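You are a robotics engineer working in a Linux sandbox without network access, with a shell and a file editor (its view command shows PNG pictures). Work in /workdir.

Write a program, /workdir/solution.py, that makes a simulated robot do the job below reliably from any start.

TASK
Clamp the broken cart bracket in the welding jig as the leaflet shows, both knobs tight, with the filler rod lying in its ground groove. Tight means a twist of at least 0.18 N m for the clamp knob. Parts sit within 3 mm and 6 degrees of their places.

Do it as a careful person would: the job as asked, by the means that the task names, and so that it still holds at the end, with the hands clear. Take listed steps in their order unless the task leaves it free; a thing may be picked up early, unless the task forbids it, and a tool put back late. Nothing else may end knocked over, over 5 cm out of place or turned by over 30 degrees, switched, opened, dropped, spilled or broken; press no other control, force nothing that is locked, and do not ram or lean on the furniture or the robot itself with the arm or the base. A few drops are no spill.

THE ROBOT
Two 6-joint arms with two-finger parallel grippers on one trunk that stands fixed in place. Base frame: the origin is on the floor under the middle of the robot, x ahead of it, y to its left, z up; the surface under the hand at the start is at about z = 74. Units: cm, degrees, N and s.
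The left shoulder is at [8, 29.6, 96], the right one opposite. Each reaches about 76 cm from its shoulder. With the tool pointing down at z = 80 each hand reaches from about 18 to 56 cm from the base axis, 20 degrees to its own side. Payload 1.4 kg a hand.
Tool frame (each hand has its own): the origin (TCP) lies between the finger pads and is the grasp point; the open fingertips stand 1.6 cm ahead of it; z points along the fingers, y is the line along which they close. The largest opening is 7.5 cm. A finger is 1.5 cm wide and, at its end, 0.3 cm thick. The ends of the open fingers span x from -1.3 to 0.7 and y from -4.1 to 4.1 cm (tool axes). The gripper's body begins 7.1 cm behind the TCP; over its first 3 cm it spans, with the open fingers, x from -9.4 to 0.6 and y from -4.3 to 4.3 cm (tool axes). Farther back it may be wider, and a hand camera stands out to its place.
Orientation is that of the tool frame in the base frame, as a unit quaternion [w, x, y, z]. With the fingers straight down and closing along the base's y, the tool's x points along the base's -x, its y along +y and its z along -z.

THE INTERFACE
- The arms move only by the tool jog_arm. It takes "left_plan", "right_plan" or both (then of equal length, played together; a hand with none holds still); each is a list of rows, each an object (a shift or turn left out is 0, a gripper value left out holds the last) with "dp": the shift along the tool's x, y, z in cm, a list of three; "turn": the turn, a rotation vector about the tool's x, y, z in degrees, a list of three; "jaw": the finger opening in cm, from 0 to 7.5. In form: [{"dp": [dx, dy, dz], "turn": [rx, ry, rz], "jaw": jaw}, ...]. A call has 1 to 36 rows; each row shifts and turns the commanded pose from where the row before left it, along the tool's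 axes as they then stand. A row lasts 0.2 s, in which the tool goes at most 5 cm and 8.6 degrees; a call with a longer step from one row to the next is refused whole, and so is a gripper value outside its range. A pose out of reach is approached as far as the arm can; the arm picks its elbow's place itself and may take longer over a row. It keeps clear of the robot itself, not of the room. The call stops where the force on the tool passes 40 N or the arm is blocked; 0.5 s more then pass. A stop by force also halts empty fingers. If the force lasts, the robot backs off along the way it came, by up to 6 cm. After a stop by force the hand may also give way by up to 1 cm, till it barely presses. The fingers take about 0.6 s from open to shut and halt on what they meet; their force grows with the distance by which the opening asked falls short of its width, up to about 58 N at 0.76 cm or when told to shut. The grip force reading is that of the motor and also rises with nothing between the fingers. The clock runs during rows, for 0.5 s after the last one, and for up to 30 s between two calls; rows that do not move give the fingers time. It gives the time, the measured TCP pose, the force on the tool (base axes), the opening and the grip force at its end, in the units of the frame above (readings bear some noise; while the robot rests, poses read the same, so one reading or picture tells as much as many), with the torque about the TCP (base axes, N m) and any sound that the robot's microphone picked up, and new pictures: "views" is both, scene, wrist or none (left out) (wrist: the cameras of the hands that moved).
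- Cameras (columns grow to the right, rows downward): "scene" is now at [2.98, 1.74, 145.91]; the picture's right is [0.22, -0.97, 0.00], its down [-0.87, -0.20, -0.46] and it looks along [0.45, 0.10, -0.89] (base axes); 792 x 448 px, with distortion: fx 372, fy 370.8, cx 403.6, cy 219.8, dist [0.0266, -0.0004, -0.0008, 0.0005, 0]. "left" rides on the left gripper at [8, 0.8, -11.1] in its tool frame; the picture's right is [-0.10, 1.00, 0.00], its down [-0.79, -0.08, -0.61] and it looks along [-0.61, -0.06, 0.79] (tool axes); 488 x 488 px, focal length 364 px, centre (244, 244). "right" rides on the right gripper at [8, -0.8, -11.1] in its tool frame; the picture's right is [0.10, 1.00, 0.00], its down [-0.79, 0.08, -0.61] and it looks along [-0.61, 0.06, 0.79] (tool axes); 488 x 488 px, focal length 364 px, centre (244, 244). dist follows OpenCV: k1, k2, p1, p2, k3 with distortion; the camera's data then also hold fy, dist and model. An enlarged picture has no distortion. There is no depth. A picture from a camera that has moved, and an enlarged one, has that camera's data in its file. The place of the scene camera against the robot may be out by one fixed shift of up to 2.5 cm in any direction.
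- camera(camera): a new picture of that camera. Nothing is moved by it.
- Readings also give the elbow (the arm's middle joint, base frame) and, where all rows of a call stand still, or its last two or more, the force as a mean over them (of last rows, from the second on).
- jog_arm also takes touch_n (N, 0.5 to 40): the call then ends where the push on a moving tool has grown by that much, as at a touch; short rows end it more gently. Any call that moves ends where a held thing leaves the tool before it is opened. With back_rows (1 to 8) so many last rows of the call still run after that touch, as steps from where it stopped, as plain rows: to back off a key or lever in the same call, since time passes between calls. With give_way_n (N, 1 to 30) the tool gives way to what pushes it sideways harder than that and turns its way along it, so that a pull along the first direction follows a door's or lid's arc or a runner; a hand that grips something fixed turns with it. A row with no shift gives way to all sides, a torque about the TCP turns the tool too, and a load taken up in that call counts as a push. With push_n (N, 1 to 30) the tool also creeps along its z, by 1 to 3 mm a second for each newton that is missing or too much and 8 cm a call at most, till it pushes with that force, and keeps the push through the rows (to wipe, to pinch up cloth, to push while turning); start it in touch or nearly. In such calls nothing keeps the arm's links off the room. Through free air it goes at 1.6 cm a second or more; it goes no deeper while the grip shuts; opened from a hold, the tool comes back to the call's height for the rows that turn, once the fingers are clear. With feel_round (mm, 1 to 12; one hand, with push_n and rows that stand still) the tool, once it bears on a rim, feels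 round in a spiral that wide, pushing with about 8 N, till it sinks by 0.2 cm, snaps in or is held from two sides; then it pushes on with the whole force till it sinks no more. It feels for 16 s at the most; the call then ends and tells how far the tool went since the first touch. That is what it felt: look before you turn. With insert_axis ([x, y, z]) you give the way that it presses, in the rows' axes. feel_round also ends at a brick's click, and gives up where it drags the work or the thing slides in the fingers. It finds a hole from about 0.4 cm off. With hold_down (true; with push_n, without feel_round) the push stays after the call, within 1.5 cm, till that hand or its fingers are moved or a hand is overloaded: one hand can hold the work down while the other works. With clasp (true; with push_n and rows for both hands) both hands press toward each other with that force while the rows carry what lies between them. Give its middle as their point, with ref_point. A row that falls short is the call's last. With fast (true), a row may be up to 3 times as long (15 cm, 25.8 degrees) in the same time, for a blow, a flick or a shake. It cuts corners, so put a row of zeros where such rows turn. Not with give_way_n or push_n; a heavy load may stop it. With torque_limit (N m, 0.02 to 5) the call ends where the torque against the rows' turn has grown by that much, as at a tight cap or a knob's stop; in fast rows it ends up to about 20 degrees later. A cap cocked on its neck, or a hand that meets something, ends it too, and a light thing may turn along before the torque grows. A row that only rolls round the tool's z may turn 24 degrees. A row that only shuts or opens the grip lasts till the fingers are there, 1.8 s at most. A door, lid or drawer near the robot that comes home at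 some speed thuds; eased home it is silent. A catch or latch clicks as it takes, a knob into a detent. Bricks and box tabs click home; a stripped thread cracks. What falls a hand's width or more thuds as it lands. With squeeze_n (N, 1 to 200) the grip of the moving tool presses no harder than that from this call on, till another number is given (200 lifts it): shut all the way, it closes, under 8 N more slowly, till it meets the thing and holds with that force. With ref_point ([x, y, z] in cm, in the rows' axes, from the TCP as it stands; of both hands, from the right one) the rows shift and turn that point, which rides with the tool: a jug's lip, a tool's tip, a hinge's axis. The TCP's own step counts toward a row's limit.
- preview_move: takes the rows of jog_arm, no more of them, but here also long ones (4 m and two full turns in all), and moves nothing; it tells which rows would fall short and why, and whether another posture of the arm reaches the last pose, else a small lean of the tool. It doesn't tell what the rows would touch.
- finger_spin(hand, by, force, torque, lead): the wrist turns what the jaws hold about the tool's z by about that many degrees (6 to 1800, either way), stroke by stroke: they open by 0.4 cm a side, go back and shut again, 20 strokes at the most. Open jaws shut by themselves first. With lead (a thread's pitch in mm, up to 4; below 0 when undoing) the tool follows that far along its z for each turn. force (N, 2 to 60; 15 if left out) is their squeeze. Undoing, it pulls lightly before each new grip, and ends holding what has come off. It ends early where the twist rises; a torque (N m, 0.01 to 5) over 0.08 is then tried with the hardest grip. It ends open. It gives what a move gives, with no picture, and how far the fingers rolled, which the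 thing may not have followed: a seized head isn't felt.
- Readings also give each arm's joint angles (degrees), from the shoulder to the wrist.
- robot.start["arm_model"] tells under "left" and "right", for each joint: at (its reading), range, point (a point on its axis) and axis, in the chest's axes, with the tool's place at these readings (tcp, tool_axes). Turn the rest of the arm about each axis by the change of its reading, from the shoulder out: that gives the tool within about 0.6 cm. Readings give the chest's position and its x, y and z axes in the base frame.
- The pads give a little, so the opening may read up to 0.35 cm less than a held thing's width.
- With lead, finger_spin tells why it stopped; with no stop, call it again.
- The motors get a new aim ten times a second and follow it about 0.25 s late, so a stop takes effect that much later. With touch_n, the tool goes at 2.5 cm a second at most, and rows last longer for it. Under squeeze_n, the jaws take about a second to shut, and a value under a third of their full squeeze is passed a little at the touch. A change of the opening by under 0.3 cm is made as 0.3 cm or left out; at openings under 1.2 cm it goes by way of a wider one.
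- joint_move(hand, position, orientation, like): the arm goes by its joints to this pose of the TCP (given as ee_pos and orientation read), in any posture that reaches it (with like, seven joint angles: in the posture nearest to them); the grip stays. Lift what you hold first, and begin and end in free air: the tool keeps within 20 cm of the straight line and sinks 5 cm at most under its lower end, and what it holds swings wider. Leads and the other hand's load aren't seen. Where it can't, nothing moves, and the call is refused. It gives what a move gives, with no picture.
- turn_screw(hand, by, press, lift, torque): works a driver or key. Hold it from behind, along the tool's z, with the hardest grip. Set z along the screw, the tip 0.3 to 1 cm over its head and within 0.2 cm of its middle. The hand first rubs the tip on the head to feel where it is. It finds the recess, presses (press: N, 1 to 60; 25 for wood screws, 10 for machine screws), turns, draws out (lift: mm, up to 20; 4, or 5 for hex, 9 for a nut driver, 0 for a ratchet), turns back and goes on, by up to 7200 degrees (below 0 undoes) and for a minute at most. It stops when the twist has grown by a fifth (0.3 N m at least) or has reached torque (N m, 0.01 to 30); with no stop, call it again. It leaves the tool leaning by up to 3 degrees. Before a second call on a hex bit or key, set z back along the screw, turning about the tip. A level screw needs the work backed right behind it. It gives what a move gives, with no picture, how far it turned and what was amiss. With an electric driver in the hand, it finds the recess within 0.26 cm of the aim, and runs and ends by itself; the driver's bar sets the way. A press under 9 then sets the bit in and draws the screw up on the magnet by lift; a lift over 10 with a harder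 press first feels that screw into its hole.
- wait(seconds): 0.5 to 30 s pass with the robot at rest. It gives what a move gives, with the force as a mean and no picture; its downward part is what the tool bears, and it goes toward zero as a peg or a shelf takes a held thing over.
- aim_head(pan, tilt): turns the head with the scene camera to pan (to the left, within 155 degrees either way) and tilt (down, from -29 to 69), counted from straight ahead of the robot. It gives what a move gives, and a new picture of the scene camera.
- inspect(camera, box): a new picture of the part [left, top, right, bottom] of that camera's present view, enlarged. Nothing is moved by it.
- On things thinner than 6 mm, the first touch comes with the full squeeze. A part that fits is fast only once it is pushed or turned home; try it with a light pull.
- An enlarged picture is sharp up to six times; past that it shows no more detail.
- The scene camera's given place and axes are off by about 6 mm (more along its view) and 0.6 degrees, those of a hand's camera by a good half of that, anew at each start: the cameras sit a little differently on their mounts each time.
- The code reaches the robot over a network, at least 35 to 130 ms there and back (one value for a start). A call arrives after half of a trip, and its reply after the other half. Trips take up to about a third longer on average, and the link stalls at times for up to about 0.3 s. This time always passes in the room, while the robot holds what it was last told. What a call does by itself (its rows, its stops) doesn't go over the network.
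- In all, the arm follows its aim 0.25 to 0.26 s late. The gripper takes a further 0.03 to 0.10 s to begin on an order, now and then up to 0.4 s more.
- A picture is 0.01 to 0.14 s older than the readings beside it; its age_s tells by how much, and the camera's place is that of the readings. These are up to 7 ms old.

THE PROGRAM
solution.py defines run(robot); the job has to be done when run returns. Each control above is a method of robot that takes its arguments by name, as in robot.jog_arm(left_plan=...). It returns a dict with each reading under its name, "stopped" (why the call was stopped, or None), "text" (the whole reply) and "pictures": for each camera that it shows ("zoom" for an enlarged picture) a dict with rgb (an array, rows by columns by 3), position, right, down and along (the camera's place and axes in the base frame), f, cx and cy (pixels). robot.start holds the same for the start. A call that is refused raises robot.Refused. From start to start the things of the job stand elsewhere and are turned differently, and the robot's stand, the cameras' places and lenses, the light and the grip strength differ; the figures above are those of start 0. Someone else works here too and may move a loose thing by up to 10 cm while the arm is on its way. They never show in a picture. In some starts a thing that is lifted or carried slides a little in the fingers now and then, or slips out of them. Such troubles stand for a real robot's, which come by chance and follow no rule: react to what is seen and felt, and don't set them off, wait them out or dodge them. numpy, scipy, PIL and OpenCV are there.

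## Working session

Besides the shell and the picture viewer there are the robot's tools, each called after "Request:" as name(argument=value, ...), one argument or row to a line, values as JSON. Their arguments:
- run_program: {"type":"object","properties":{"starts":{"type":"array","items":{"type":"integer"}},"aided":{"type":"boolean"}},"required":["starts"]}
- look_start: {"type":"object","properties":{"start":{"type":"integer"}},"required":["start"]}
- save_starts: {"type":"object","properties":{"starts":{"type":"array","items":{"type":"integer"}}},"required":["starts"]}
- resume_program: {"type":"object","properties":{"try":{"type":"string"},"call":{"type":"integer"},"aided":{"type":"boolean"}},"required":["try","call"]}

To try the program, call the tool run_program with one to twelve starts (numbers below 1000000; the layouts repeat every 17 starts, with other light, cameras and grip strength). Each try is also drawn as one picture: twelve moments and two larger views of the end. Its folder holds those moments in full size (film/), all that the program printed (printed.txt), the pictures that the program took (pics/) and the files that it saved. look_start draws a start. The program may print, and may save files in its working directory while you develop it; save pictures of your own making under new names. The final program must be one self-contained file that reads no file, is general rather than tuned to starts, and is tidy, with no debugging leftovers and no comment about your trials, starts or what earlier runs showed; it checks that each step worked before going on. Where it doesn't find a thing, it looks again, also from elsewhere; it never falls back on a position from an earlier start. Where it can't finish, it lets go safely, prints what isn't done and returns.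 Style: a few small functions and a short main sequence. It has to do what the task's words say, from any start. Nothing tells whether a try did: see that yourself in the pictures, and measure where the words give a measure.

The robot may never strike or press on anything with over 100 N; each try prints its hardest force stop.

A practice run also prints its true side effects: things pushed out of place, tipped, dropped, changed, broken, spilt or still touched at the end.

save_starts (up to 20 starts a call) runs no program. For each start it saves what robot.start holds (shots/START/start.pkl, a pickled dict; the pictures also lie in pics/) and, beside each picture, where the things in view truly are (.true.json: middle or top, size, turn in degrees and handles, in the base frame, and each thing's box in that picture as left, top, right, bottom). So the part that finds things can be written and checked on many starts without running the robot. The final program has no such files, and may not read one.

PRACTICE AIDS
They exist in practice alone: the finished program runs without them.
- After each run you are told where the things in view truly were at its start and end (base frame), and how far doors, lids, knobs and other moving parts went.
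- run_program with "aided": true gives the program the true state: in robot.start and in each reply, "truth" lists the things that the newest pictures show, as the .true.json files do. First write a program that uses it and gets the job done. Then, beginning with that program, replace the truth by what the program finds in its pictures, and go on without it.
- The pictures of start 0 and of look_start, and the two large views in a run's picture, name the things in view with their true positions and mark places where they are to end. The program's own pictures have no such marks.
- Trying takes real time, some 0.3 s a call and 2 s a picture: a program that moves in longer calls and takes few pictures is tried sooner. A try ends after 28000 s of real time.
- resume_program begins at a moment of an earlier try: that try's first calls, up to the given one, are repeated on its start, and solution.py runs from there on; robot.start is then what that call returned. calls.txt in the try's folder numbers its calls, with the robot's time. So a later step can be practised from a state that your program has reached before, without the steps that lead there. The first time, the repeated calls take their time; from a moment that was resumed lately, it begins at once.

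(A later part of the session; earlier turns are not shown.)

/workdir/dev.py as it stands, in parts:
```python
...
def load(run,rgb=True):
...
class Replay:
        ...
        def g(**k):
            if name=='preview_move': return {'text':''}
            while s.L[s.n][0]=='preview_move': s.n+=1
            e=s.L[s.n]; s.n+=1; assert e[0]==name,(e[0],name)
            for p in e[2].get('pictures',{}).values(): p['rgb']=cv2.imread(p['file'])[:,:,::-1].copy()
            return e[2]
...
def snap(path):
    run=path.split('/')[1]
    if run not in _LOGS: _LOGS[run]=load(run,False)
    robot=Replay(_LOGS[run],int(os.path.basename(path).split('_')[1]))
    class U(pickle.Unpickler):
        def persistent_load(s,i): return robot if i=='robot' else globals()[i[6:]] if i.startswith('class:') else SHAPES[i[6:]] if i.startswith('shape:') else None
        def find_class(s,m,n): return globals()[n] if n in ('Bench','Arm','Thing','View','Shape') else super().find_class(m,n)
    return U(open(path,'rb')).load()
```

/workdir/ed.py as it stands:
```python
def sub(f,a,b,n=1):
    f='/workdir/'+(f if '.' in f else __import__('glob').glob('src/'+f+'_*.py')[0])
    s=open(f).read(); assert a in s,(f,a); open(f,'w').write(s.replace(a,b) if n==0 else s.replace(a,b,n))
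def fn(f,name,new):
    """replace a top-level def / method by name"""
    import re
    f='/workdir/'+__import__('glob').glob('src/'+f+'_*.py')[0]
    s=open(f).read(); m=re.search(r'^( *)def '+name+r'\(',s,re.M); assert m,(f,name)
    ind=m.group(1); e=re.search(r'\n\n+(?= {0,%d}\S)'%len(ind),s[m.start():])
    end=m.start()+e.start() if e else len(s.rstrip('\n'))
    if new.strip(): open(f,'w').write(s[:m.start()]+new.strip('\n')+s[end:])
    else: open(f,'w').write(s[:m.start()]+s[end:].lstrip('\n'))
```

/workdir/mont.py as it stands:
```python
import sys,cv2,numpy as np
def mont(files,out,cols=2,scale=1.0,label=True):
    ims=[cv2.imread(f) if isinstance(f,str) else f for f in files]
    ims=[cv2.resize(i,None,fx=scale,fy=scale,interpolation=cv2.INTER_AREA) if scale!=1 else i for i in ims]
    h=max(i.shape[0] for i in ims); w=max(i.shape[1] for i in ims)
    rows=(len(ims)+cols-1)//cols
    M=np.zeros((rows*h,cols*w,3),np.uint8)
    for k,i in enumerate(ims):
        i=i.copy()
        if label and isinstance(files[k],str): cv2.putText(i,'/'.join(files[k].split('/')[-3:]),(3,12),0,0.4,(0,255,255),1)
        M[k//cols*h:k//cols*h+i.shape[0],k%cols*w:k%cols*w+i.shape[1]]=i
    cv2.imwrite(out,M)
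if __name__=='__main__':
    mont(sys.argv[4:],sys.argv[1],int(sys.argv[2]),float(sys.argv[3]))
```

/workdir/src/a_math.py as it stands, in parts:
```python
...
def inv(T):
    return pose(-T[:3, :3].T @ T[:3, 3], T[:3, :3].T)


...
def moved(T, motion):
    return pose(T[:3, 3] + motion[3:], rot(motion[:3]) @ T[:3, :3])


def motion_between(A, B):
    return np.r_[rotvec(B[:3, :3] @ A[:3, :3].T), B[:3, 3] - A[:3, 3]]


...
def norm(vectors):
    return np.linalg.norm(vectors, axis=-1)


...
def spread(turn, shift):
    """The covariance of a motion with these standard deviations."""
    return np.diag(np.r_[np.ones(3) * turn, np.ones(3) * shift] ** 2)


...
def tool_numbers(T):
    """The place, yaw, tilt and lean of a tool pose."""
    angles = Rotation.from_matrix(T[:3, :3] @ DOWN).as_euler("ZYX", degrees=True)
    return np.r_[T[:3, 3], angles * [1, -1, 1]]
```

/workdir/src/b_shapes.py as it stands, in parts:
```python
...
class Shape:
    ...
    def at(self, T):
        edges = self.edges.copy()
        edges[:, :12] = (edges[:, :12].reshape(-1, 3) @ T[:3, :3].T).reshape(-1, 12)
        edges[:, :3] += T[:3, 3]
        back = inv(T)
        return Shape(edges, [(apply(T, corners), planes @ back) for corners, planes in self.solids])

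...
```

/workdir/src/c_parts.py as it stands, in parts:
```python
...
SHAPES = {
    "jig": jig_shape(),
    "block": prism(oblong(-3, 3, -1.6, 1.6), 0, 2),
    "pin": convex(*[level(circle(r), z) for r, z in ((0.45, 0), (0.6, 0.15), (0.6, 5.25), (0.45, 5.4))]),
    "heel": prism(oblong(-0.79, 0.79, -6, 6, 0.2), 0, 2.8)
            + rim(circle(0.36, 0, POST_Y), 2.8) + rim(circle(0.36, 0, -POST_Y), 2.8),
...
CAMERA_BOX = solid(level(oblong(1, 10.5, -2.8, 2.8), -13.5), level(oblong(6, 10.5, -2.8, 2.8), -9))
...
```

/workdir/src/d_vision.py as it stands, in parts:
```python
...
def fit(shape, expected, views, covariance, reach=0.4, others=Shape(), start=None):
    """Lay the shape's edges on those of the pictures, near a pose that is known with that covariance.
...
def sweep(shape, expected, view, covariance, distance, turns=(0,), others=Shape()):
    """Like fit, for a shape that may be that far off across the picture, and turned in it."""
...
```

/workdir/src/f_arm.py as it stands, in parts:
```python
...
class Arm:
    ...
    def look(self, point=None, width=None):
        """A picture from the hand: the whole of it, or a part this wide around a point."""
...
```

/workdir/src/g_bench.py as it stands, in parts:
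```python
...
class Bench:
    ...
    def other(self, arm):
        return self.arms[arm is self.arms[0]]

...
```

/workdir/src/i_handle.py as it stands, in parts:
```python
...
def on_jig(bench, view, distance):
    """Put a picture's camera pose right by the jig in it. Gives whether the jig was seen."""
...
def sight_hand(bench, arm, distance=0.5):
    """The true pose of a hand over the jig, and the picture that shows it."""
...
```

```bash
cd /workdir && awk '/STEP heel/,/SEATED heel/' runs/023_start31/dbg.txt | cut -c1-190; python3 - <<'EOF'
import json,glob
f=glob.glob('/workdir/shots/0/pics/*scene*.true.json')[0]
d=json.load(open(f)); print(type(d), (d if isinstance(d,list) else list(d.items()))[:2])
EOF
```

```text
[165 247s] STEP heel right 2.12 [ 58.32 -39.45  76.86 -88.79  35.     0.  ] [ 54.28 -10.55  78.51  90.07  35.     0.  ]
[165 247s]    travel right [ 58.32 -39.45  81.46 -88.79  35.     0.  ] hits 0 3 cruise 81.46
[168 252s]    locate heel 0.79 [-0.34 -0.32 -0.2  -0.39 -0.83  0.21] d037
[170 253s]    locate heel 0.72 [-0.03 -1.12  0.21  0.07 -0.1   0.06] d038
[172 255s]    gripped 1.54 1.58 [ 0.   -0.11 -0.16  0.14  0.02  0.04] [-2.2 -0.5  0.1]
[173 256s]    travel right [ 54.28 -10.51  85.44  90.07  35.22   0.  ] hits 0 3 cruise 86.22
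[178 267s]    measure 0.61 slid [ 2.63  0.5  -0.46  0.4  -0.1   0.16] hand [-0.4  -0.21 -0.19  0.29 -0.06  0.07] d039 d040
[178 267s]       miss [ 1.26  2.54  1.48 -0.52  0.51 -1.84] 0.80
[180 270s]       miss [ 0.24  0.43 -0.22 -0.11 -0.11  0.01] 0.17
[182 271s]       miss [ 0.03 -0.07 -0.3   0.18 -0.14  0.21] 0.25
[184 273s]       miss [-0.14  0.32 -0.19 -0.1  -0.12 -0.14] 0.17
[186 274s]       miss [-0.03  0.08 -0.17 -0.03 -0.04 -0.04] 0.06
[187 276s]       sink 1.14 [ 0.02  0.23 -0.18 -0.08 -0.03 -0.94] [-1.  -0.8  3.3] [-0.19 -0.02 -0.05]
[188 277s]       at [ 0.12  0.08  0.04  0.01  0.03 -0.42]
[189 278s]       sink 0.80 [ 1.    0.17 -0.05 -0.08  0.2  -0.16] [ 1.  0. 10.] [-0.3  -0.02  0.  ]
[190 279s]       down [ 1.09  0.14 -0.23  0.04  0.1   3.84]
[195 286s] SEATED heel 0.32 [-0.68  7.57 -0.74 -0.07 -0.03  0.17] d041 d042
<class 'dict'> [('time_s', 0.0), ('things', [{'name': 'backing block', 'centre': [31.6, 0.7, 75.0], 'size': [3.2, 6.0, 2.0], 'yaw': 177.0, 'tilt': 0, 'foot_top_z': [74.0, 76.0], 'box': [423, 250, 457, 275]}, {'name': 'heel bar', 'centre': [41.0, -15.5, 75.4], 'size': [12.0, 1.6, 2.8], 'yaw': -175.0, 'tilt': 0, 'foot_top_z': [74.0, 76.8], 'box': [521, 207, 534, 266]}, {'name': 'locating pin', 'centre': [37.3, 23.4, 77.2], 'size': [1.2, 1.2, 5.4], 'yaw': -73.0, 'tilt': 0, 'foot_top_z': [74.5, 79.9], 'box': [333, 202, 342, 216]}, {'name': 'locating pin', 'centre': [38.6, 19.2, 77.2], 'size': [1.2, 1.2, 5.4], 'yaw': -73.0, 'tilt': 0, 'foot_top_z': [74.5, 79.9], 'box': [355, 200, 363, 214]}, {'name': 'round bracket half', 'centre': [57.0, 23.2, 75.0], 'size': [10.8, 4.6, 2.0], 'yaw': 96.0, 'tilt': 0, 'foot_top_z': [74.0, 76.0], 'box': [341, 133, 388, 155]}, {'name': 'square bracket half', 'centre': [63.1, -30.6, 75.0], 'size': [10.9, 4.8, 2.0], 'yaw':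 -112.0, 'tilt': 0, 'foot_top_z': [74.0, 76.0], 'box': [575, 146, 632, 185]}, {'name': 'clamp strap', 'centre': [37.5, 41.2, 74.5], 'size': [2.2, 7.7, 1.0], 'yaw': 102.0, 'tilt': 0, 'foot_top_z': [74.0, 75.0], 'box': [253, 183, 271, 216]}, {'name': 'clamp strap', 'centre': [24.4, 6.3, 74.5], 'size': [2.2, 7.7, 1.0], 'yaw': -57.0, 'tilt': 0, 'foot_top_z': [74.0, 75.0], 'box': [393, 271, 417, 312]}, {'name': 'filler rod', 'centre': [39.8, -21.3, 75.6], 'size': [0.5, 7.0, 0.5], 'yaw': -73.0, 'tilt': 0, 'foot_top_z': [75.4, 75.9], 'box': [550, 230, 562, 264]}, {'name': 'clamp knob', 'centre': [37.0, -29.0, 75.1], 'size': [3.4, 3.5, 2.3], 'yaw': 79.0, 'tilt': 0, 'foot_top_z': [74.0, 76.3], 'box': [587, 258, 608, 276]}, {'name': 'clamp knob', 'centre': [56.5, -7.3, 75.1], 'size': [3.4, 3.5, 2.3], 'yaw': -80.0, 'tilt': 0, 'foot_top_z': [74.0, 76.3], 'box': [488, 159, 504, 175]}, {'name': 'drink holder', 'centre': [27.5, -48.8, 76.8], 'size': [9.1, 7.6, 5.6], 'yaw': -90.0, 'tilt': 0, 'foot_top_z': [74.0, 79.6], 'box': [681, 314, 767, 367]}, {'name': 'console lid', 'centre': [36.5, -44.5, 75.2], 'size': [9.8, 5.0, 2.4], 'yaw': -90.0, 'tilt': 0, 'foot_top_z': [74.0, 76.4], 'box': [652, 272, 712, 308]}, {'name': 'ball cup', 'centre': [44.5, -40.5, 75.1], 'size': [4.0, 4.0, 2.2], 'yaw': -90.0, 'tilt': 0, 'foot_top_z': [74.0, 76.2], 'box': [645, 235, 670, 256]}, {'name': 'ball cup', 'centre': [44.5, -47.1, 75.1], 'size': [4.0, 4.0, 2.2], 'yaw': -90.0, 'tilt': 0, 'foot_top_z': [74.0, 76.2], 'box': [680, 242, 707, 263]}, {'name': 'pin block', 'centre': [37.9, 21.3, 75.1], 'size': [8.4, 4.0, 2.3], 'yaw': -73.0, 'tilt': 0, 'foot_top_z': [74.0, 76.3], 'box': [329, 203, 371, 226]}])]
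```

```bash
cd /workdir && python3 mont.py v/a.png 2 0.9 runs/023_start31/d039.jpg runs/023_start31/d040.jpg; grep -h "measure" runs/023_*/dbg.txt | sed 's/.*measure//; s/ d[0-9]*//g' | tr -d '[]' | awk '{print $0}' > /tmp/m.txt; python3 - <<'EOF'
import numpy as np
A=np.array([[float(x) for x in l.replace('slid','').replace('hand','').split()] for l in open('/tmp/m.txt')])
np.set_printoptions(precision=2,suppress=True,linewidth=150)
print(len(A)); print(np.percentile(A,[2,16,50,84,98],axis=0))
EOF
```

```text
Traceback (most recent call last):
  File "<stdin>", line 2, in <module>
ValueError: could not convert string to float: 'd'
```

View /workdir/v/a.png

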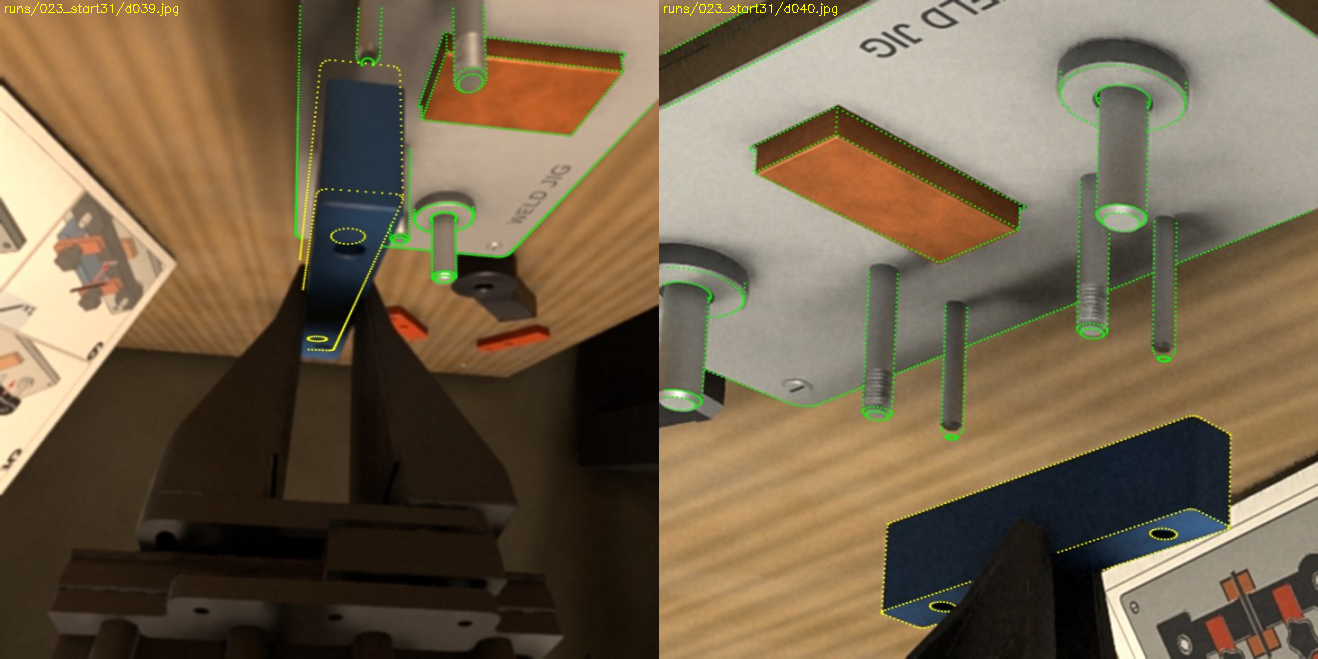

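```bash
cd /workdir && cat > t13.py <<'EOF'
from dev import *
import sys
def parts(bench,arm):
    thing = arm.load
    hand, own = sight_hand(bench, arm, 1.5)
    held, fixture = thing.shape.at(thing.hold), bench.fixture().at(bench.jig)
    far = bench.other(arm).look((hand @ thing.hold)[:3, 3] / 2 + bench.jig[:3, 3] / 2, 20)
    far.screen = own.screen + (CAMERA_BOX + held).at(hand)
    ok=on_jig(bench, far, 2.5)
    far.screen = own.screen + CAMERA_BOX.at(hand)
    return hand,own,far,held,fixture
def agree(shape,T,view,others): return fit(shape,T,[view],spread(1e-3,1e-4),0.2,others)[1]
if __name__=='__main__':
  for f in sorted(glob.glob('runs/023_start*/snap_*measure*'))[int(sys.argv[1])::2]:
    bench,arm=snap(f); hand,own,far,held,fixture=parts(bench,arm); views=[own,far]
    def merit(result):
        slide = inv(hand) @ result[0]
        return result[1] - 0.5 * abs(slide[1, 3]) - 0.05 * norm(slide[:3, 3])
    singles=[sweep(held, hand, view, spread(3, 0.2), 0.8, others=fixture) for view in views]
    res=[fit(held, hand, views, spread(4, 0.3), 0.25, fixture, T) for T in [hand]+[s[0] for s in singles]]
    seen,score,_=max(res,key=merit)
    a=[agree(held,seen,v,fixture) for v in views]
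    if min(a[i]-singles[i][1] for i in (0,1))<-0.12: print(f[14:26],arm.load.kind,np.array([r[1] for r in res]),'single',np.array([s[1] for s in singles]),'joint',np.array(a),motion_between(np.eye(4),inv(hand)@seen),tool_numbers(hand)[3:5].round())
EOF
(python3 t13.py 0 > /tmp/a0 & python3 t13.py 1 > /tmp/a1; wait); cat /tmp/a0 /tmp/a1 | sort -k2; ls runs/023_start*/snap_*measure* | wc -l
```

```text
96Traceback (most recent call last):
  File "/workdir/t13.py", line 15, in <module>
    bench,arm=snap(f); hand,own,far,held,fixture=parts(bench,arm); views=[own,far]
                                                 ~~~~~^^^^^^^^^^^
  File "/workdir/t13.py", line 7, in parts
    far = bench.other(arm).look((hand @ thing.hold)[:3, 3] / 2 + bench.jig[:3, 3] / 2, 20)
  File "/workdir/src/f_arm.py", line 113, in look
    picture = enlarge(self.robot, self.name, View(self.lens, camera), point, width)
                                             ~~~~^^^^^^^^^^^^^^^^^^^
  File "/workdir/src/d_vision.py", line 10, in __init__
    self.image = cv2.GaussianBlur(picture["rgb"].astype(np.float32), (0, 0), 0.7)
                                  ^^^^^^^^^^^^^^^^^^^^^
AttributeError: 'NoneType' object has no attribute 'astype'
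Traceback (most recent call last):
  File "/workdir/t13.py", line 15, in <module>
    bench,arm=snap(f); hand,own,far,held,fixture=parts(bench,arm); views=[own,far]
                                                 ~~~~~^^^^^^^^^^^
  File "/workdir/t13.py", line 7, in parts
    far = bench.other(arm).look((hand @ thing.hold)[:3, 3] / 2 + bench.jig[:3, 3] / 2, 20)
  File "/workdir/src/f_arm.py", line 113, in look
    picture = enlarge(self.robot, self.name, View(self.lens, camera), point, width)
                                             ~~~~^^^^^^^^^^^^^^^^^^^
  File "/workdir/src/d_vision.py", line 10, in __init__
    self.image = cv2.GaussianBlur(picture["rgb"].astype(np.float32), (0, 0), 0.7)
                                  ^^^^^^^^^^^^^^^^^^^^^
AttributeError: 'NoneType' object has no attribute 'astype'
```

```bash
cd /workdir && python3 - <<'EOF'
from ed import *
sub('dev.py',"    return U(open(path,'rb')).load()","    out=U(open(path,'rb')).load()\n    for a in out[0].arms: a.lens['rgb']=np.zeros((488,488,3),np.uint8)\n    return out")
EOF
export OMP_NUM_THREADS=1; (python3 t13.py 0 > /tmp/a0 & python3 t13.py 1 > /tmp/a1; wait); cat /tmp/a0 /tmp/a1 | sort -k2
```

```text
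23/snap_0060 block [0.71 0.71 0.71] single [0.82 0.76] joint [0.81 0.62] [-0.09  0.3  -0.14  0.1   0.01 -0.07] [-0. 25.]
29/snap_0085 block [0.73 0.73 0.64] single [0.8  0.78] joint [0.8  0.65] [-0.64  0.89  0.36 -0.11 -0.04 -0.03] [-1. 15.]
39/snap_0208 heel [0.32 0.48 0.67] single [0.54 0.84] joint [0.39 0.84] [ 1.46 -1.23  0.08 -0.34 -0.05  0.87] [90. 45.]
31/snap_0177 heel [0.44 0.47 0.61] single [0.74 0.9 ] joint [0.21 0.89] [ 2.63  0.5  -0.46  0.4  -0.1   0.16] [90. 34.]
40/snap_0166 heel [0.64 0.64 0.54] single [0.68 0.81] joint [0.62 0.65] [0.58 0.1  0.1  0.09 0.04 0.14] [89. 19.]
23/snap_0157 heel [0.64 0.65 0.63] single [0.78 0.83] joint [0.6  0.68] [ 0.64  0.34 -0.28  0.08  0.04  0.15] [90. 19.]
38/snap_0152 heel [0.66 0.67 0.68] single [0.73 0.84] joint [0.46 0.84] [ 2.14  0.27 -0.24  0.13 -0.01  0.22] [91. 20.]
48/snap_0182 heel [0.7  0.7  0.54] single [0.71 0.86] joint [0.76 0.65] [-0.27  0.68  0.16  0.07  0.03  0.04] [89. 34.]
32/snap_0211 heel [0.74 0.74 0.69] single [0.85 0.82] joint [0.84 0.65] [ 0.39 -0.19 -0.01 -0.04  0.01  0.08] [89.  5.]
39/snap_0721 knob [0.44 0.44 0.44] single [0.54 0.5 ] joint [0.51 0.32] [-0.87  0.03 -0.54 -0.   -0.08 -0.06] [78. 20.]
22/snap_0653 knob [0.5 0.5 0.5] single [0.58 0.57] joint [0.54 0.43] [-0.12  0.07 -0.93 -0.03 -0.08 -0.08] [78. 20.]
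31/snap_0211 round [0.62 0.62 0.57] single [0.75 0.72] joint [0.56 0.66] [-0.03 -1.39 -0.2  -0.02 -0.05  0.1 ] [72. -1.]
38/snap_0230 square [0.54 0.44 0.44] single [0.77 0.65] joint [0.69 0.45] [-1.11  1.27 -0.47  0.03  0.02 -0.12] [-90.  -9.]
31/snap_0247 square [0.55 0.55 0.4 ] single [0.65 0.62] joint [0.64 0.48] [-0.22  2.59  0.81  0.08  0.01 -0.28] [91. 20.]
48/snap_0252 square [0.56 0.56 0.41] single [0.68 0.62] joint [0.67 0.47] [-0.37  2.44  0.72  0.1  -0.   -0.17] [90. 20.]
31/snap_0287 strap [0.56 0.55 0.6 ] single [0.66 0.75] joint [0.37 0.75] [ 0.16  1.1  -1.67 -0.14  0.06  0.2 ] [-1. 35.]
48/snap_0299 strap [0.64 0.64 0.65] single [0.64 0.78] joint [0.61 0.64] [ 2.01 -0.27 -0.53 -0.07  0.03  0.08] [-0. 36.]
```

```bash
cd /workdir && cat > t14.py <<'EOF'
from t13 import *
import re
out=[]
for f in sorted(glob.glob('runs/023_start*/snap_*measure*'))[int(sys.argv[1])::2]:
    n=int(f.split('snap_')[1][:4]); down=None; seen_m=0
    for l in open(os.path.dirname(f)+'/dbg.txt'):
        m=re.match(r'\[(\d+) ',l)
        if not m or int(m.group(1))<n: continue
        if 'measure' in l:
            seen_m+=1
            if seen_m>1: break
        if 'STEP' in l: break
        if '  down [' in l: down=np.array(l.split('down [')[1].split(']')[0].split(),float); break
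    bench,arm=snap(f); hand,own,far,held,fixture=parts(bench,arm); views=[own,far]
    def merit(result):
        slide = inv(hand) @ result[0]
        return result[1] - 0.5 * abs(slide[1, 3]) - 0.05 * norm(slide[:3, 3])
    singles=[sweep(held, hand, view, spread(3, 0.2), 0.8, others=fixture) for view in views]
    seen=max([fit(held, hand, views, spread(4, 0.3), 0.25, fixture, T) for T in [hand]+[s[0] for s in singles]],key=merit)[0]
    for v in views: v.maps=[]
    out.append((f,arm.load.kind,down,hand,arm.load.hold,seen,views,fixture,arm.pose))
pickle.dump(out,open(f'/tmp/meas{sys.argv[1]}.pkl','wb'))
EOF
sed -i 's/^from t13 import \*/from t13 import *\nimport __main__,dev/' t14.py
export OMP_NUM_THREADS=1; (python3 t14.py 0 & python3 t14.py 1; wait); ls -la /tmp/meas*
```

```text
-rw-r--r-- 1 agent agent 329116677 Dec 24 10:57 /tmp/meas0.pkl
-rw-r--r-- 1 agent agent 327502206 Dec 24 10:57 /tmp/meas1.pkl
```

```bash
cd /workdir && cat > t15.py <<'EOF'
from dev import *
M=sum((pickle.load(open(f'/tmp/meas{k}.pkl','rb')) for k in (0,1)),[])
def turned(cov,T):
    B=np.kron(np.eye(2),T[:3,:3]); return B@cov@B.T
S=[]
for f,kind,down,hand,hold,old,views,fixture,ap in M:
    T0=hand@hold; shape=SHAPES[kind]
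    loose=spread(3,0.3)
    r=[max([fit(shape,T0,[v],loose,0.25,fixture),sweep(shape,T0,v,loose,0.9,others=fixture)],key=lambda r:r[1]) for v in views]
    S.append((f,kind,down,hand,hold,old,r,[v.camera for v in views]))
pickle.dump(S,open('/tmp/S.pkl','wb'))
EOF
python3 t15.py; cat > t16.py <<'EOF'
from dev import *
S=pickle.load(open('/tmp/S.pkl','rb'))
def turned(cov,T):
    B=np.kron(np.eye(2),T[:3,:3]); return B@cov@B.T
def fuse(T0,prior,r,cams,errs,depth):
    A=np.linalg.inv(prior); b=np.zeros(6)
    for (T,s,I),cam,e in zip(r,cams,errs):
        ray=np.r_[0,0,0,T[:3,3]-cam[:3,3]]
        W=np.linalg.inv(np.linalg.inv(I/10+1e-3*np.eye(6))+e+depth**2*np.outer(ray,ray))
        A=A+W; b=b+W@motion_between(T0,T)
    return moved(T0,np.linalg.solve(A,b))
def ev(name,g,show=False):
    R={}
    for f,kind,down,hand,hold,old,r,cams in S:
        if down is None or 'start31/snap_02' in f and kind=='strap': continue
        T=g(hand,hold,old,r,cams); d=down+motion_between(old@hold,T)
        if kind=='heel' and 'start31' in f: print('   31:',motion_between(old@hold,T)); continue
        if kind=='rod': d[0]=0
        if kind=='pin': d[2]=0
        R.setdefault(kind,[]).append(d)
    print(name)
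    for k,v in R.items(): v=np.array(v); print(f'  {k:7}{len(v):3}',np.sqrt((v**2).mean(0)),'max xy',norm(v[:,3:5]).max().round(2),'mean',v.mean(0))
ev('old',lambda hand,hold,old,r,cams:old@hold)
for eo,ef,dp in ((0.1,0.03,0.005),(0.05,0.03,0.01),(0.15,0.02,0.01)):
    ev(f'fuse {eo,ef,dp}',lambda hand,hold,old,r,cams:fuse(hand@hold,turned(spread([0.7,4,0.7],[0.4,0.15,0.5]),hand),r,cams,(spread(0.4,eo),spread(0.2,ef)),dp))
EOF
python3 t16.py
```

```text
bash:  5137 Killed                     python3 t15.py
Traceback (most recent call last):
  File "/workdir/t16.py", line 2, in <module>
    S=pickle.load(open('/tmp/S.pkl','rb'))
                  ~~~~^^^^^^^^^^^^^^^^^^^
FileNotFoundError: [Errno 2] No such file or directory: '/tmp/S.pkl'
```

```bash
cd /workdir && free -m | head -2; sed -i 's/^    S.append/    for v in views: v.maps=[]\n    S.append/; s/^M=sum.*/M=(m for k in (0,1) for m in pickle.load(open(f"\/tmp\/meas{k}.pkl","rb")))/' t15.py && python3 t15.py && python3 t16.py
```

```text
               total        used        free      shared  buff/cache   available
Mem:            3984         359        3586          13         258        3625
   31: [0. 0. 0. 0. 0. 0.]
old
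  block   12 [1.36 0.95 0.54 0.12 0.03 0.32] max xy 0.18 mean [ 1.34 -0.91  0.46 -0.11 -0.03  0.29]
  pin     21 [0.41 0.22 0.   0.04 0.03 0.04] max xy 0.12 mean [-0.19 -0.02  0.    0.03  0.    0.02]
  round    7 [0.17 0.34 0.21 0.04 0.08 0.17] max xy 0.12 mean [ 0.   -0.08  0.1  -0.   -0.04  0.15]
  strap   12 [0.29 0.24 0.23 0.05 0.04 0.06] max xy 0.14 mean [-0.02 -0.05 -0.03  0.03 -0.    0.04]
  rod      6 [0.   0.12 0.12 0.03 0.03 0.08] max xy 0.07 mean [ 0.   -0.   -0.02 -0.01 -0.01 -0.06]
  heel     8 [0.2  0.48 0.27 0.02 0.05 0.1 ] max xy 0.1 mean [ 0.14  0.32 -0.15 -0.   -0.   -0.02]
  square   7 [0.15 0.37 0.3  0.03 0.04 0.09] max xy 0.07 mean [ 0.   -0.2  -0.02  0.02  0.03  0.07]
   31: [ 0.56  1.83  0.59 -0.29  0.29  0.15]
fuse (0.1, 0.03, 0.005)
  block   12 [1.69 1.25 0.39 0.09 0.03 0.3 ] max xy 0.16 mean [ 1.53 -1.19  0.22 -0.08 -0.01  0.27]
  pin     21 [0.49 0.4  0.   0.04 0.04 0.05] max xy 0.13 mean [-0.29 -0.08  0.    0.02 -0.    0.03]
  round    7 [0.26 1.04 0.33 0.08 0.09 0.15] max xy 0.19 mean [-0.02 -0.59  0.    0.03 -0.05  0.14]
  strap   12 [0.93 0.3  0.2  0.06 0.04 0.08] max xy 0.13 mean [-0.06  0.05  0.05  0.02 -0.01  0.06]
  rod      6 [0.   0.28 0.44 0.09 0.04 0.08] max xy 0.17 mean [ 0.   -0.06  0.   -0.07 -0.01 -0.06]
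  heel     8 [0.2  1.   0.4  0.05 0.04 0.12] max xy 0.1 mean [ 0.05  0.51 -0.39 -0.02 -0.01 -0.01]
  square   7 [0.53 1.16 0.46 0.06 0.05 0.09] max xy 0.1 mean [-0.08 -0.46 -0.06  0.05 -0.01  0.09]
   31: [ 0.52  1.81  0.58 -0.29  0.32  0.17]
fuse (0.05, 0.03, 0.01)
  block   12 [1.69 1.26 0.37 0.12 0.04 0.32] max xy 0.18 mean [ 1.53 -1.21  0.19 -0.11 -0.03  0.29]
  pin     21 [0.51 0.39 0.   0.04 0.04 0.04] max xy 0.13 mean [-0.32 -0.12  0.    0.03 -0.    0.03]
  round    7 [0.3  1.08 0.33 0.06 0.1  0.16] max xy 0.18 mean [ 0.04 -0.63  0.06  0.02 -0.05  0.14]
  strap   12 [0.97 0.28 0.21 0.06 0.04 0.06] max xy 0.14 mean [-0.08  0.02  0.06  0.04 -0.    0.04]
  rod      6 [0.   0.27 0.42 0.07 0.04 0.08] max xy 0.15 mean [ 0.    0.02 -0.04 -0.05 -0.01 -0.06]
  heel     8 [0.19 1.   0.42 0.06 0.03 0.12] max xy 0.11 mean [ 0.02  0.52 -0.41 -0.04  0.01  0.01]
  square   7 [0.54 1.18 0.48 0.05 0.04 0.1 ] max xy 0.09 mean [-0.14 -0.53 -0.12  0.04  0.    0.1 ]
   31: [ 0.54  1.87  0.55 -0.29  0.28  0.14]
fuse (0.15, 0.02, 0.01)
  block   12 [1.69 1.28 0.37 0.1  0.03 0.3 ] max xy 0.17 mean [ 1.52 -1.23  0.18 -0.09 -0.01  0.27]
  pin     21 [0.53 0.45 0.   0.04 0.04 0.05] max xy 0.13 mean [-0.32 -0.11  0.    0.03 -0.    0.03]
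  round    7 [0.3  1.09 0.35 0.08 0.09 0.15] max xy 0.21 mean [ 0.03 -0.64  0.03  0.04 -0.05  0.13]
  strap   12 [0.97 0.28 0.21 0.06 0.04 0.07] max xy 0.14 mean [-0.08  0.06  0.06  0.03 -0.    0.05]
  rod      6 [0.   0.29 0.46 0.1  0.04 0.08] max xy 0.19 mean [ 0.   -0.09  0.01 -0.07 -0.01 -0.06]
  heel     8 [0.2  1.01 0.43 0.05 0.03 0.12] max xy 0.11 mean [ 0.02  0.52 -0.42 -0.03 -0.01 -0.01]
  square   7 [0.55 1.18 0.48 0.06 0.04 0.09] max xy 0.09 mean [-0.14 -0.53 -0.11  0.05 -0.    0.09]
```

```bash
cd /workdir && cat > t17.py <<'EOF'
from dev import *
import sys
def turned(cov,T):
    B=np.kron(np.eye(2),T[:3,:3]); return B@cov@B.T
def fuse(shape,expected,views,covariance,distance,others,errs,depth=0.005,div=10,rounds=2):
    T=expected
    for k in range(rounds):
        A=np.linalg.inv(covariance); b=A@motion_between(T,expected); sc=[]
        for v,e in zip(views,errs):
            if k==0: seen,s,I=max([fit(shape,T,[v],covariance,0.25,others),sweep(shape,T,v,covariance,distance,others=others)],key=lambda r:r[1])
            else: seen,s,I=fit(shape,T,[v],spread(2,0.2),0.25,others)
            ray=np.r_[0,0,0,seen[:3,3]-v.camera[:3,3]]
            W=np.linalg.inv(np.linalg.inv(I/div+1e-3*np.eye(6))+e+depth**2*np.outer(ray,ray))
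            A=A+W; b=b+W@motion_between(T,seen); sc.append(s)
        T=moved(T,np.linalg.solve(A,b))
    return T,sc
V={'a':dict(pr=([2,4,2],[.4,.2,.5]),errs=(spread(.4,.07),spread(.2,.03)),rounds=1),
   'b':dict(pr=([2,4,2],[.4,.2,.5]),errs=(spread(.4,.07),spread(.2,.03))),
   'c':dict(pr=([2,4,2],[.4,.2,.5]),errs=(spread(.4,.07),spread(.1,.02)),div=2),
   'd':dict(pr=([3,3,3],[.3,.3,.3]),errs=(spread(.3,.05),spread(.3,.05)),div=3)}
out=[]
for f,kind,down,hand,hold,old,views,fixture,ap in pickle.load(open(f'/tmp/meas{sys.argv[1]}.pkl','rb')):
    if down is None: continue
    r={'old':(down,[0,0])}
    for n,p in V.items():
        p=dict(p); pr=p.pop('pr'); T,sc=fuse(SHAPES[kind],hand@hold,views,turned(spread(*pr),hand),0.9,fixture,**p)
        r[n]=(down+motion_between(old@hold,T),sc)
    out.append((f,kind,r))
    for v in views: v.maps=[]
pickle.dump(out,open(f'/tmp/o{sys.argv[1]}.pkl','wb'))
EOF
cat > t18.py <<'EOF'
import pickle,numpy as np
np.set_printoptions(precision=2,suppress=True,linewidth=170)
O=sum((pickle.load(open(f'/tmp/o{k}.pkl','rb')) for k in (0,1)),[])
for kind in ('pin','heel','round','square','strap','rod'):
  for n in O[0][2]:
    v=np.array([r[n][0] for f,k,r in O if k==kind and not ('start31' in f and kind in('heel','strap'))]); s=np.array([r[n][1] for f,k,r in O if k==kind])
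    if kind=='rod': v[:,0]=0
    if kind=='pin': v[:,2]=0
    print(f'{kind:7}{n:4}',np.sqrt((v**2).mean(0)),'max xy',np.linalg.norm(v[:,3:5],axis=1).max().round(2),'max tilt',np.linalg.norm(v[:,:2],axis=1).max().round(1),s.min(0))
print([ (n,r[n][0]) for f,k,r in O if 'start31' in f and k=='heel' for n in r])
EOF
export OMP_NUM_THREADS=1; (python3 t17.py 0 & python3 t17.py 1; wait); python3 t18.py
```

```text
pin    old  [0.41 0.22 0.   0.04 0.03 0.04] max xy 0.12 max tilt 1.1 [0 0]
pin    a    [0.45 0.36 0.   0.04 0.04 0.04] max xy 0.13 max tilt 1.3 [0.68 0.46]
pin    b    [0.44 0.35 0.   0.04 0.04 0.04] max xy 0.13 max tilt 1.3 [0.68 0.46]
pin    c    [0.52 0.47 0.   0.04 0.04 0.05] max xy 0.14 max tilt 1.5 [0.68 0.46]
pin    d    [0.48 0.42 0.   0.03 0.04 0.04] max xy 0.14 max tilt 1.4 [0.68 0.46]
heel   old  [0.2  0.48 0.27 0.02 0.05 0.1 ] max xy 0.1 max tilt 0.9 [0 0]
heel   a    [0.19 0.89 0.46 0.05 0.03 0.12] max xy 0.09 max tilt 1.6 [0.6  0.82]
heel   b    [0.24 0.79 0.41 0.05 0.04 0.12] max xy 0.1 max tilt 1.5 [0.66 0.81]
heel   c    [0.27 0.86 0.72 0.05 0.04 0.12] max xy 0.1 max tilt 1.3 [0.66 0.81]
heel   d    [0.27 0.81 0.44 0.05 0.03 0.12] max xy 0.08 max tilt 1.6 [0.67 0.81]
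round  old  [0.17 0.34 0.21 0.04 0.08 0.17] max xy 0.12 max tilt 0.7 [0 0]
round  a    [0.25 0.88 0.29 0.07 0.09 0.16] max xy 0.17 max tilt 2.0 [0.55 0.57]
round  b    [0.21 0.46 0.24 0.06 0.09 0.17] max xy 0.15 max tilt 0.8 [0.6  0.56]
round  c    [0.23 0.4  0.3  0.06 0.09 0.16] max xy 0.14 max tilt 0.8 [0.6  0.56]
round  d    [0.32 0.51 0.28 0.05 0.09 0.18] max xy 0.15 max tilt 1.0 [0.61 0.56]
square old  [0.15 0.37 0.3  0.03 0.04 0.09] max xy 0.07 max tilt 0.6 [0 0]
square a    [0.53 0.97 0.5  0.05 0.04 0.09] max xy 0.09 max tilt 1.5 [0.63 0.59]
square b    [0.54 0.99 0.52 0.05 0.05 0.09] max xy 0.1 max tilt 1.6 [0.63 0.6 ]
square c    [0.63 1.02 0.69 0.05 0.05 0.09] max xy 0.11 max tilt 1.4 [0.63 0.6 ]
square d    [0.81 1.01 0.51 0.04 0.05 0.1 ] max xy 0.09 max tilt 2.0 [0.63 0.6 ]
strap  old  [0.29 0.24 0.23 0.05 0.04 0.06] max xy 0.14 max tilt 0.7 [0 0]
strap  a    [0.51 0.3  0.2  0.06 0.05 0.07] max xy 0.13 max tilt 1.0 [0.61 0.65]
strap  b    [0.44 0.3  0.2  0.06 0.05 0.07] max xy 0.13 max tilt 0.9 [0.62 0.64]
strap  c    [0.34 0.36 0.25 0.06 0.06 0.08] max xy 0.14 max tilt 1.0 [0.62 0.64]
strap  d    [0.34 0.29 0.22 0.06 0.05 0.09] max xy 0.11 max tilt 0.8 [0.62 0.64]
rod    old  [0.   0.12 0.12 0.03 0.03 0.08] max xy 0.07 max tilt 0.2 [0 0]
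rod    a    [0.   0.3  0.46 0.07 0.05 0.07] max xy 0.15 max tilt 0.5 [0.66 0.71]
rod    b    [0.   0.3  0.49 0.08 0.05 0.07] max xy 0.15 max tilt 0.5 [0.67 0.7 ]
rod    c    [0.   0.31 0.47 0.09 0.04 0.08] max xy 0.17 max tilt 0.5 [0.67 0.69]
rod    d    [0.   0.29 0.4  0.06 0.04 0.06] max xy 0.15 max tilt 0.5 [0.67 0.7 ]
[('old', array([ 1.09,  0.14, -0.23,  0.04,  0.1 ,  3.84])), ('a', array([ 1.62,  1.68,  0.31, -0.24,  0.41,  4.  ])), ('b', array([ 1.52,  1.36,  0.33, -0.23,  0.4 ,  3.99])), ('c', array([ 1.31,  0.99,  0.05, -0.24,  0.4 ,  4.  ])), ('d', array([ 1.94,  1.61,  0.23, -0.23,  0.43,  4.04]))]
```

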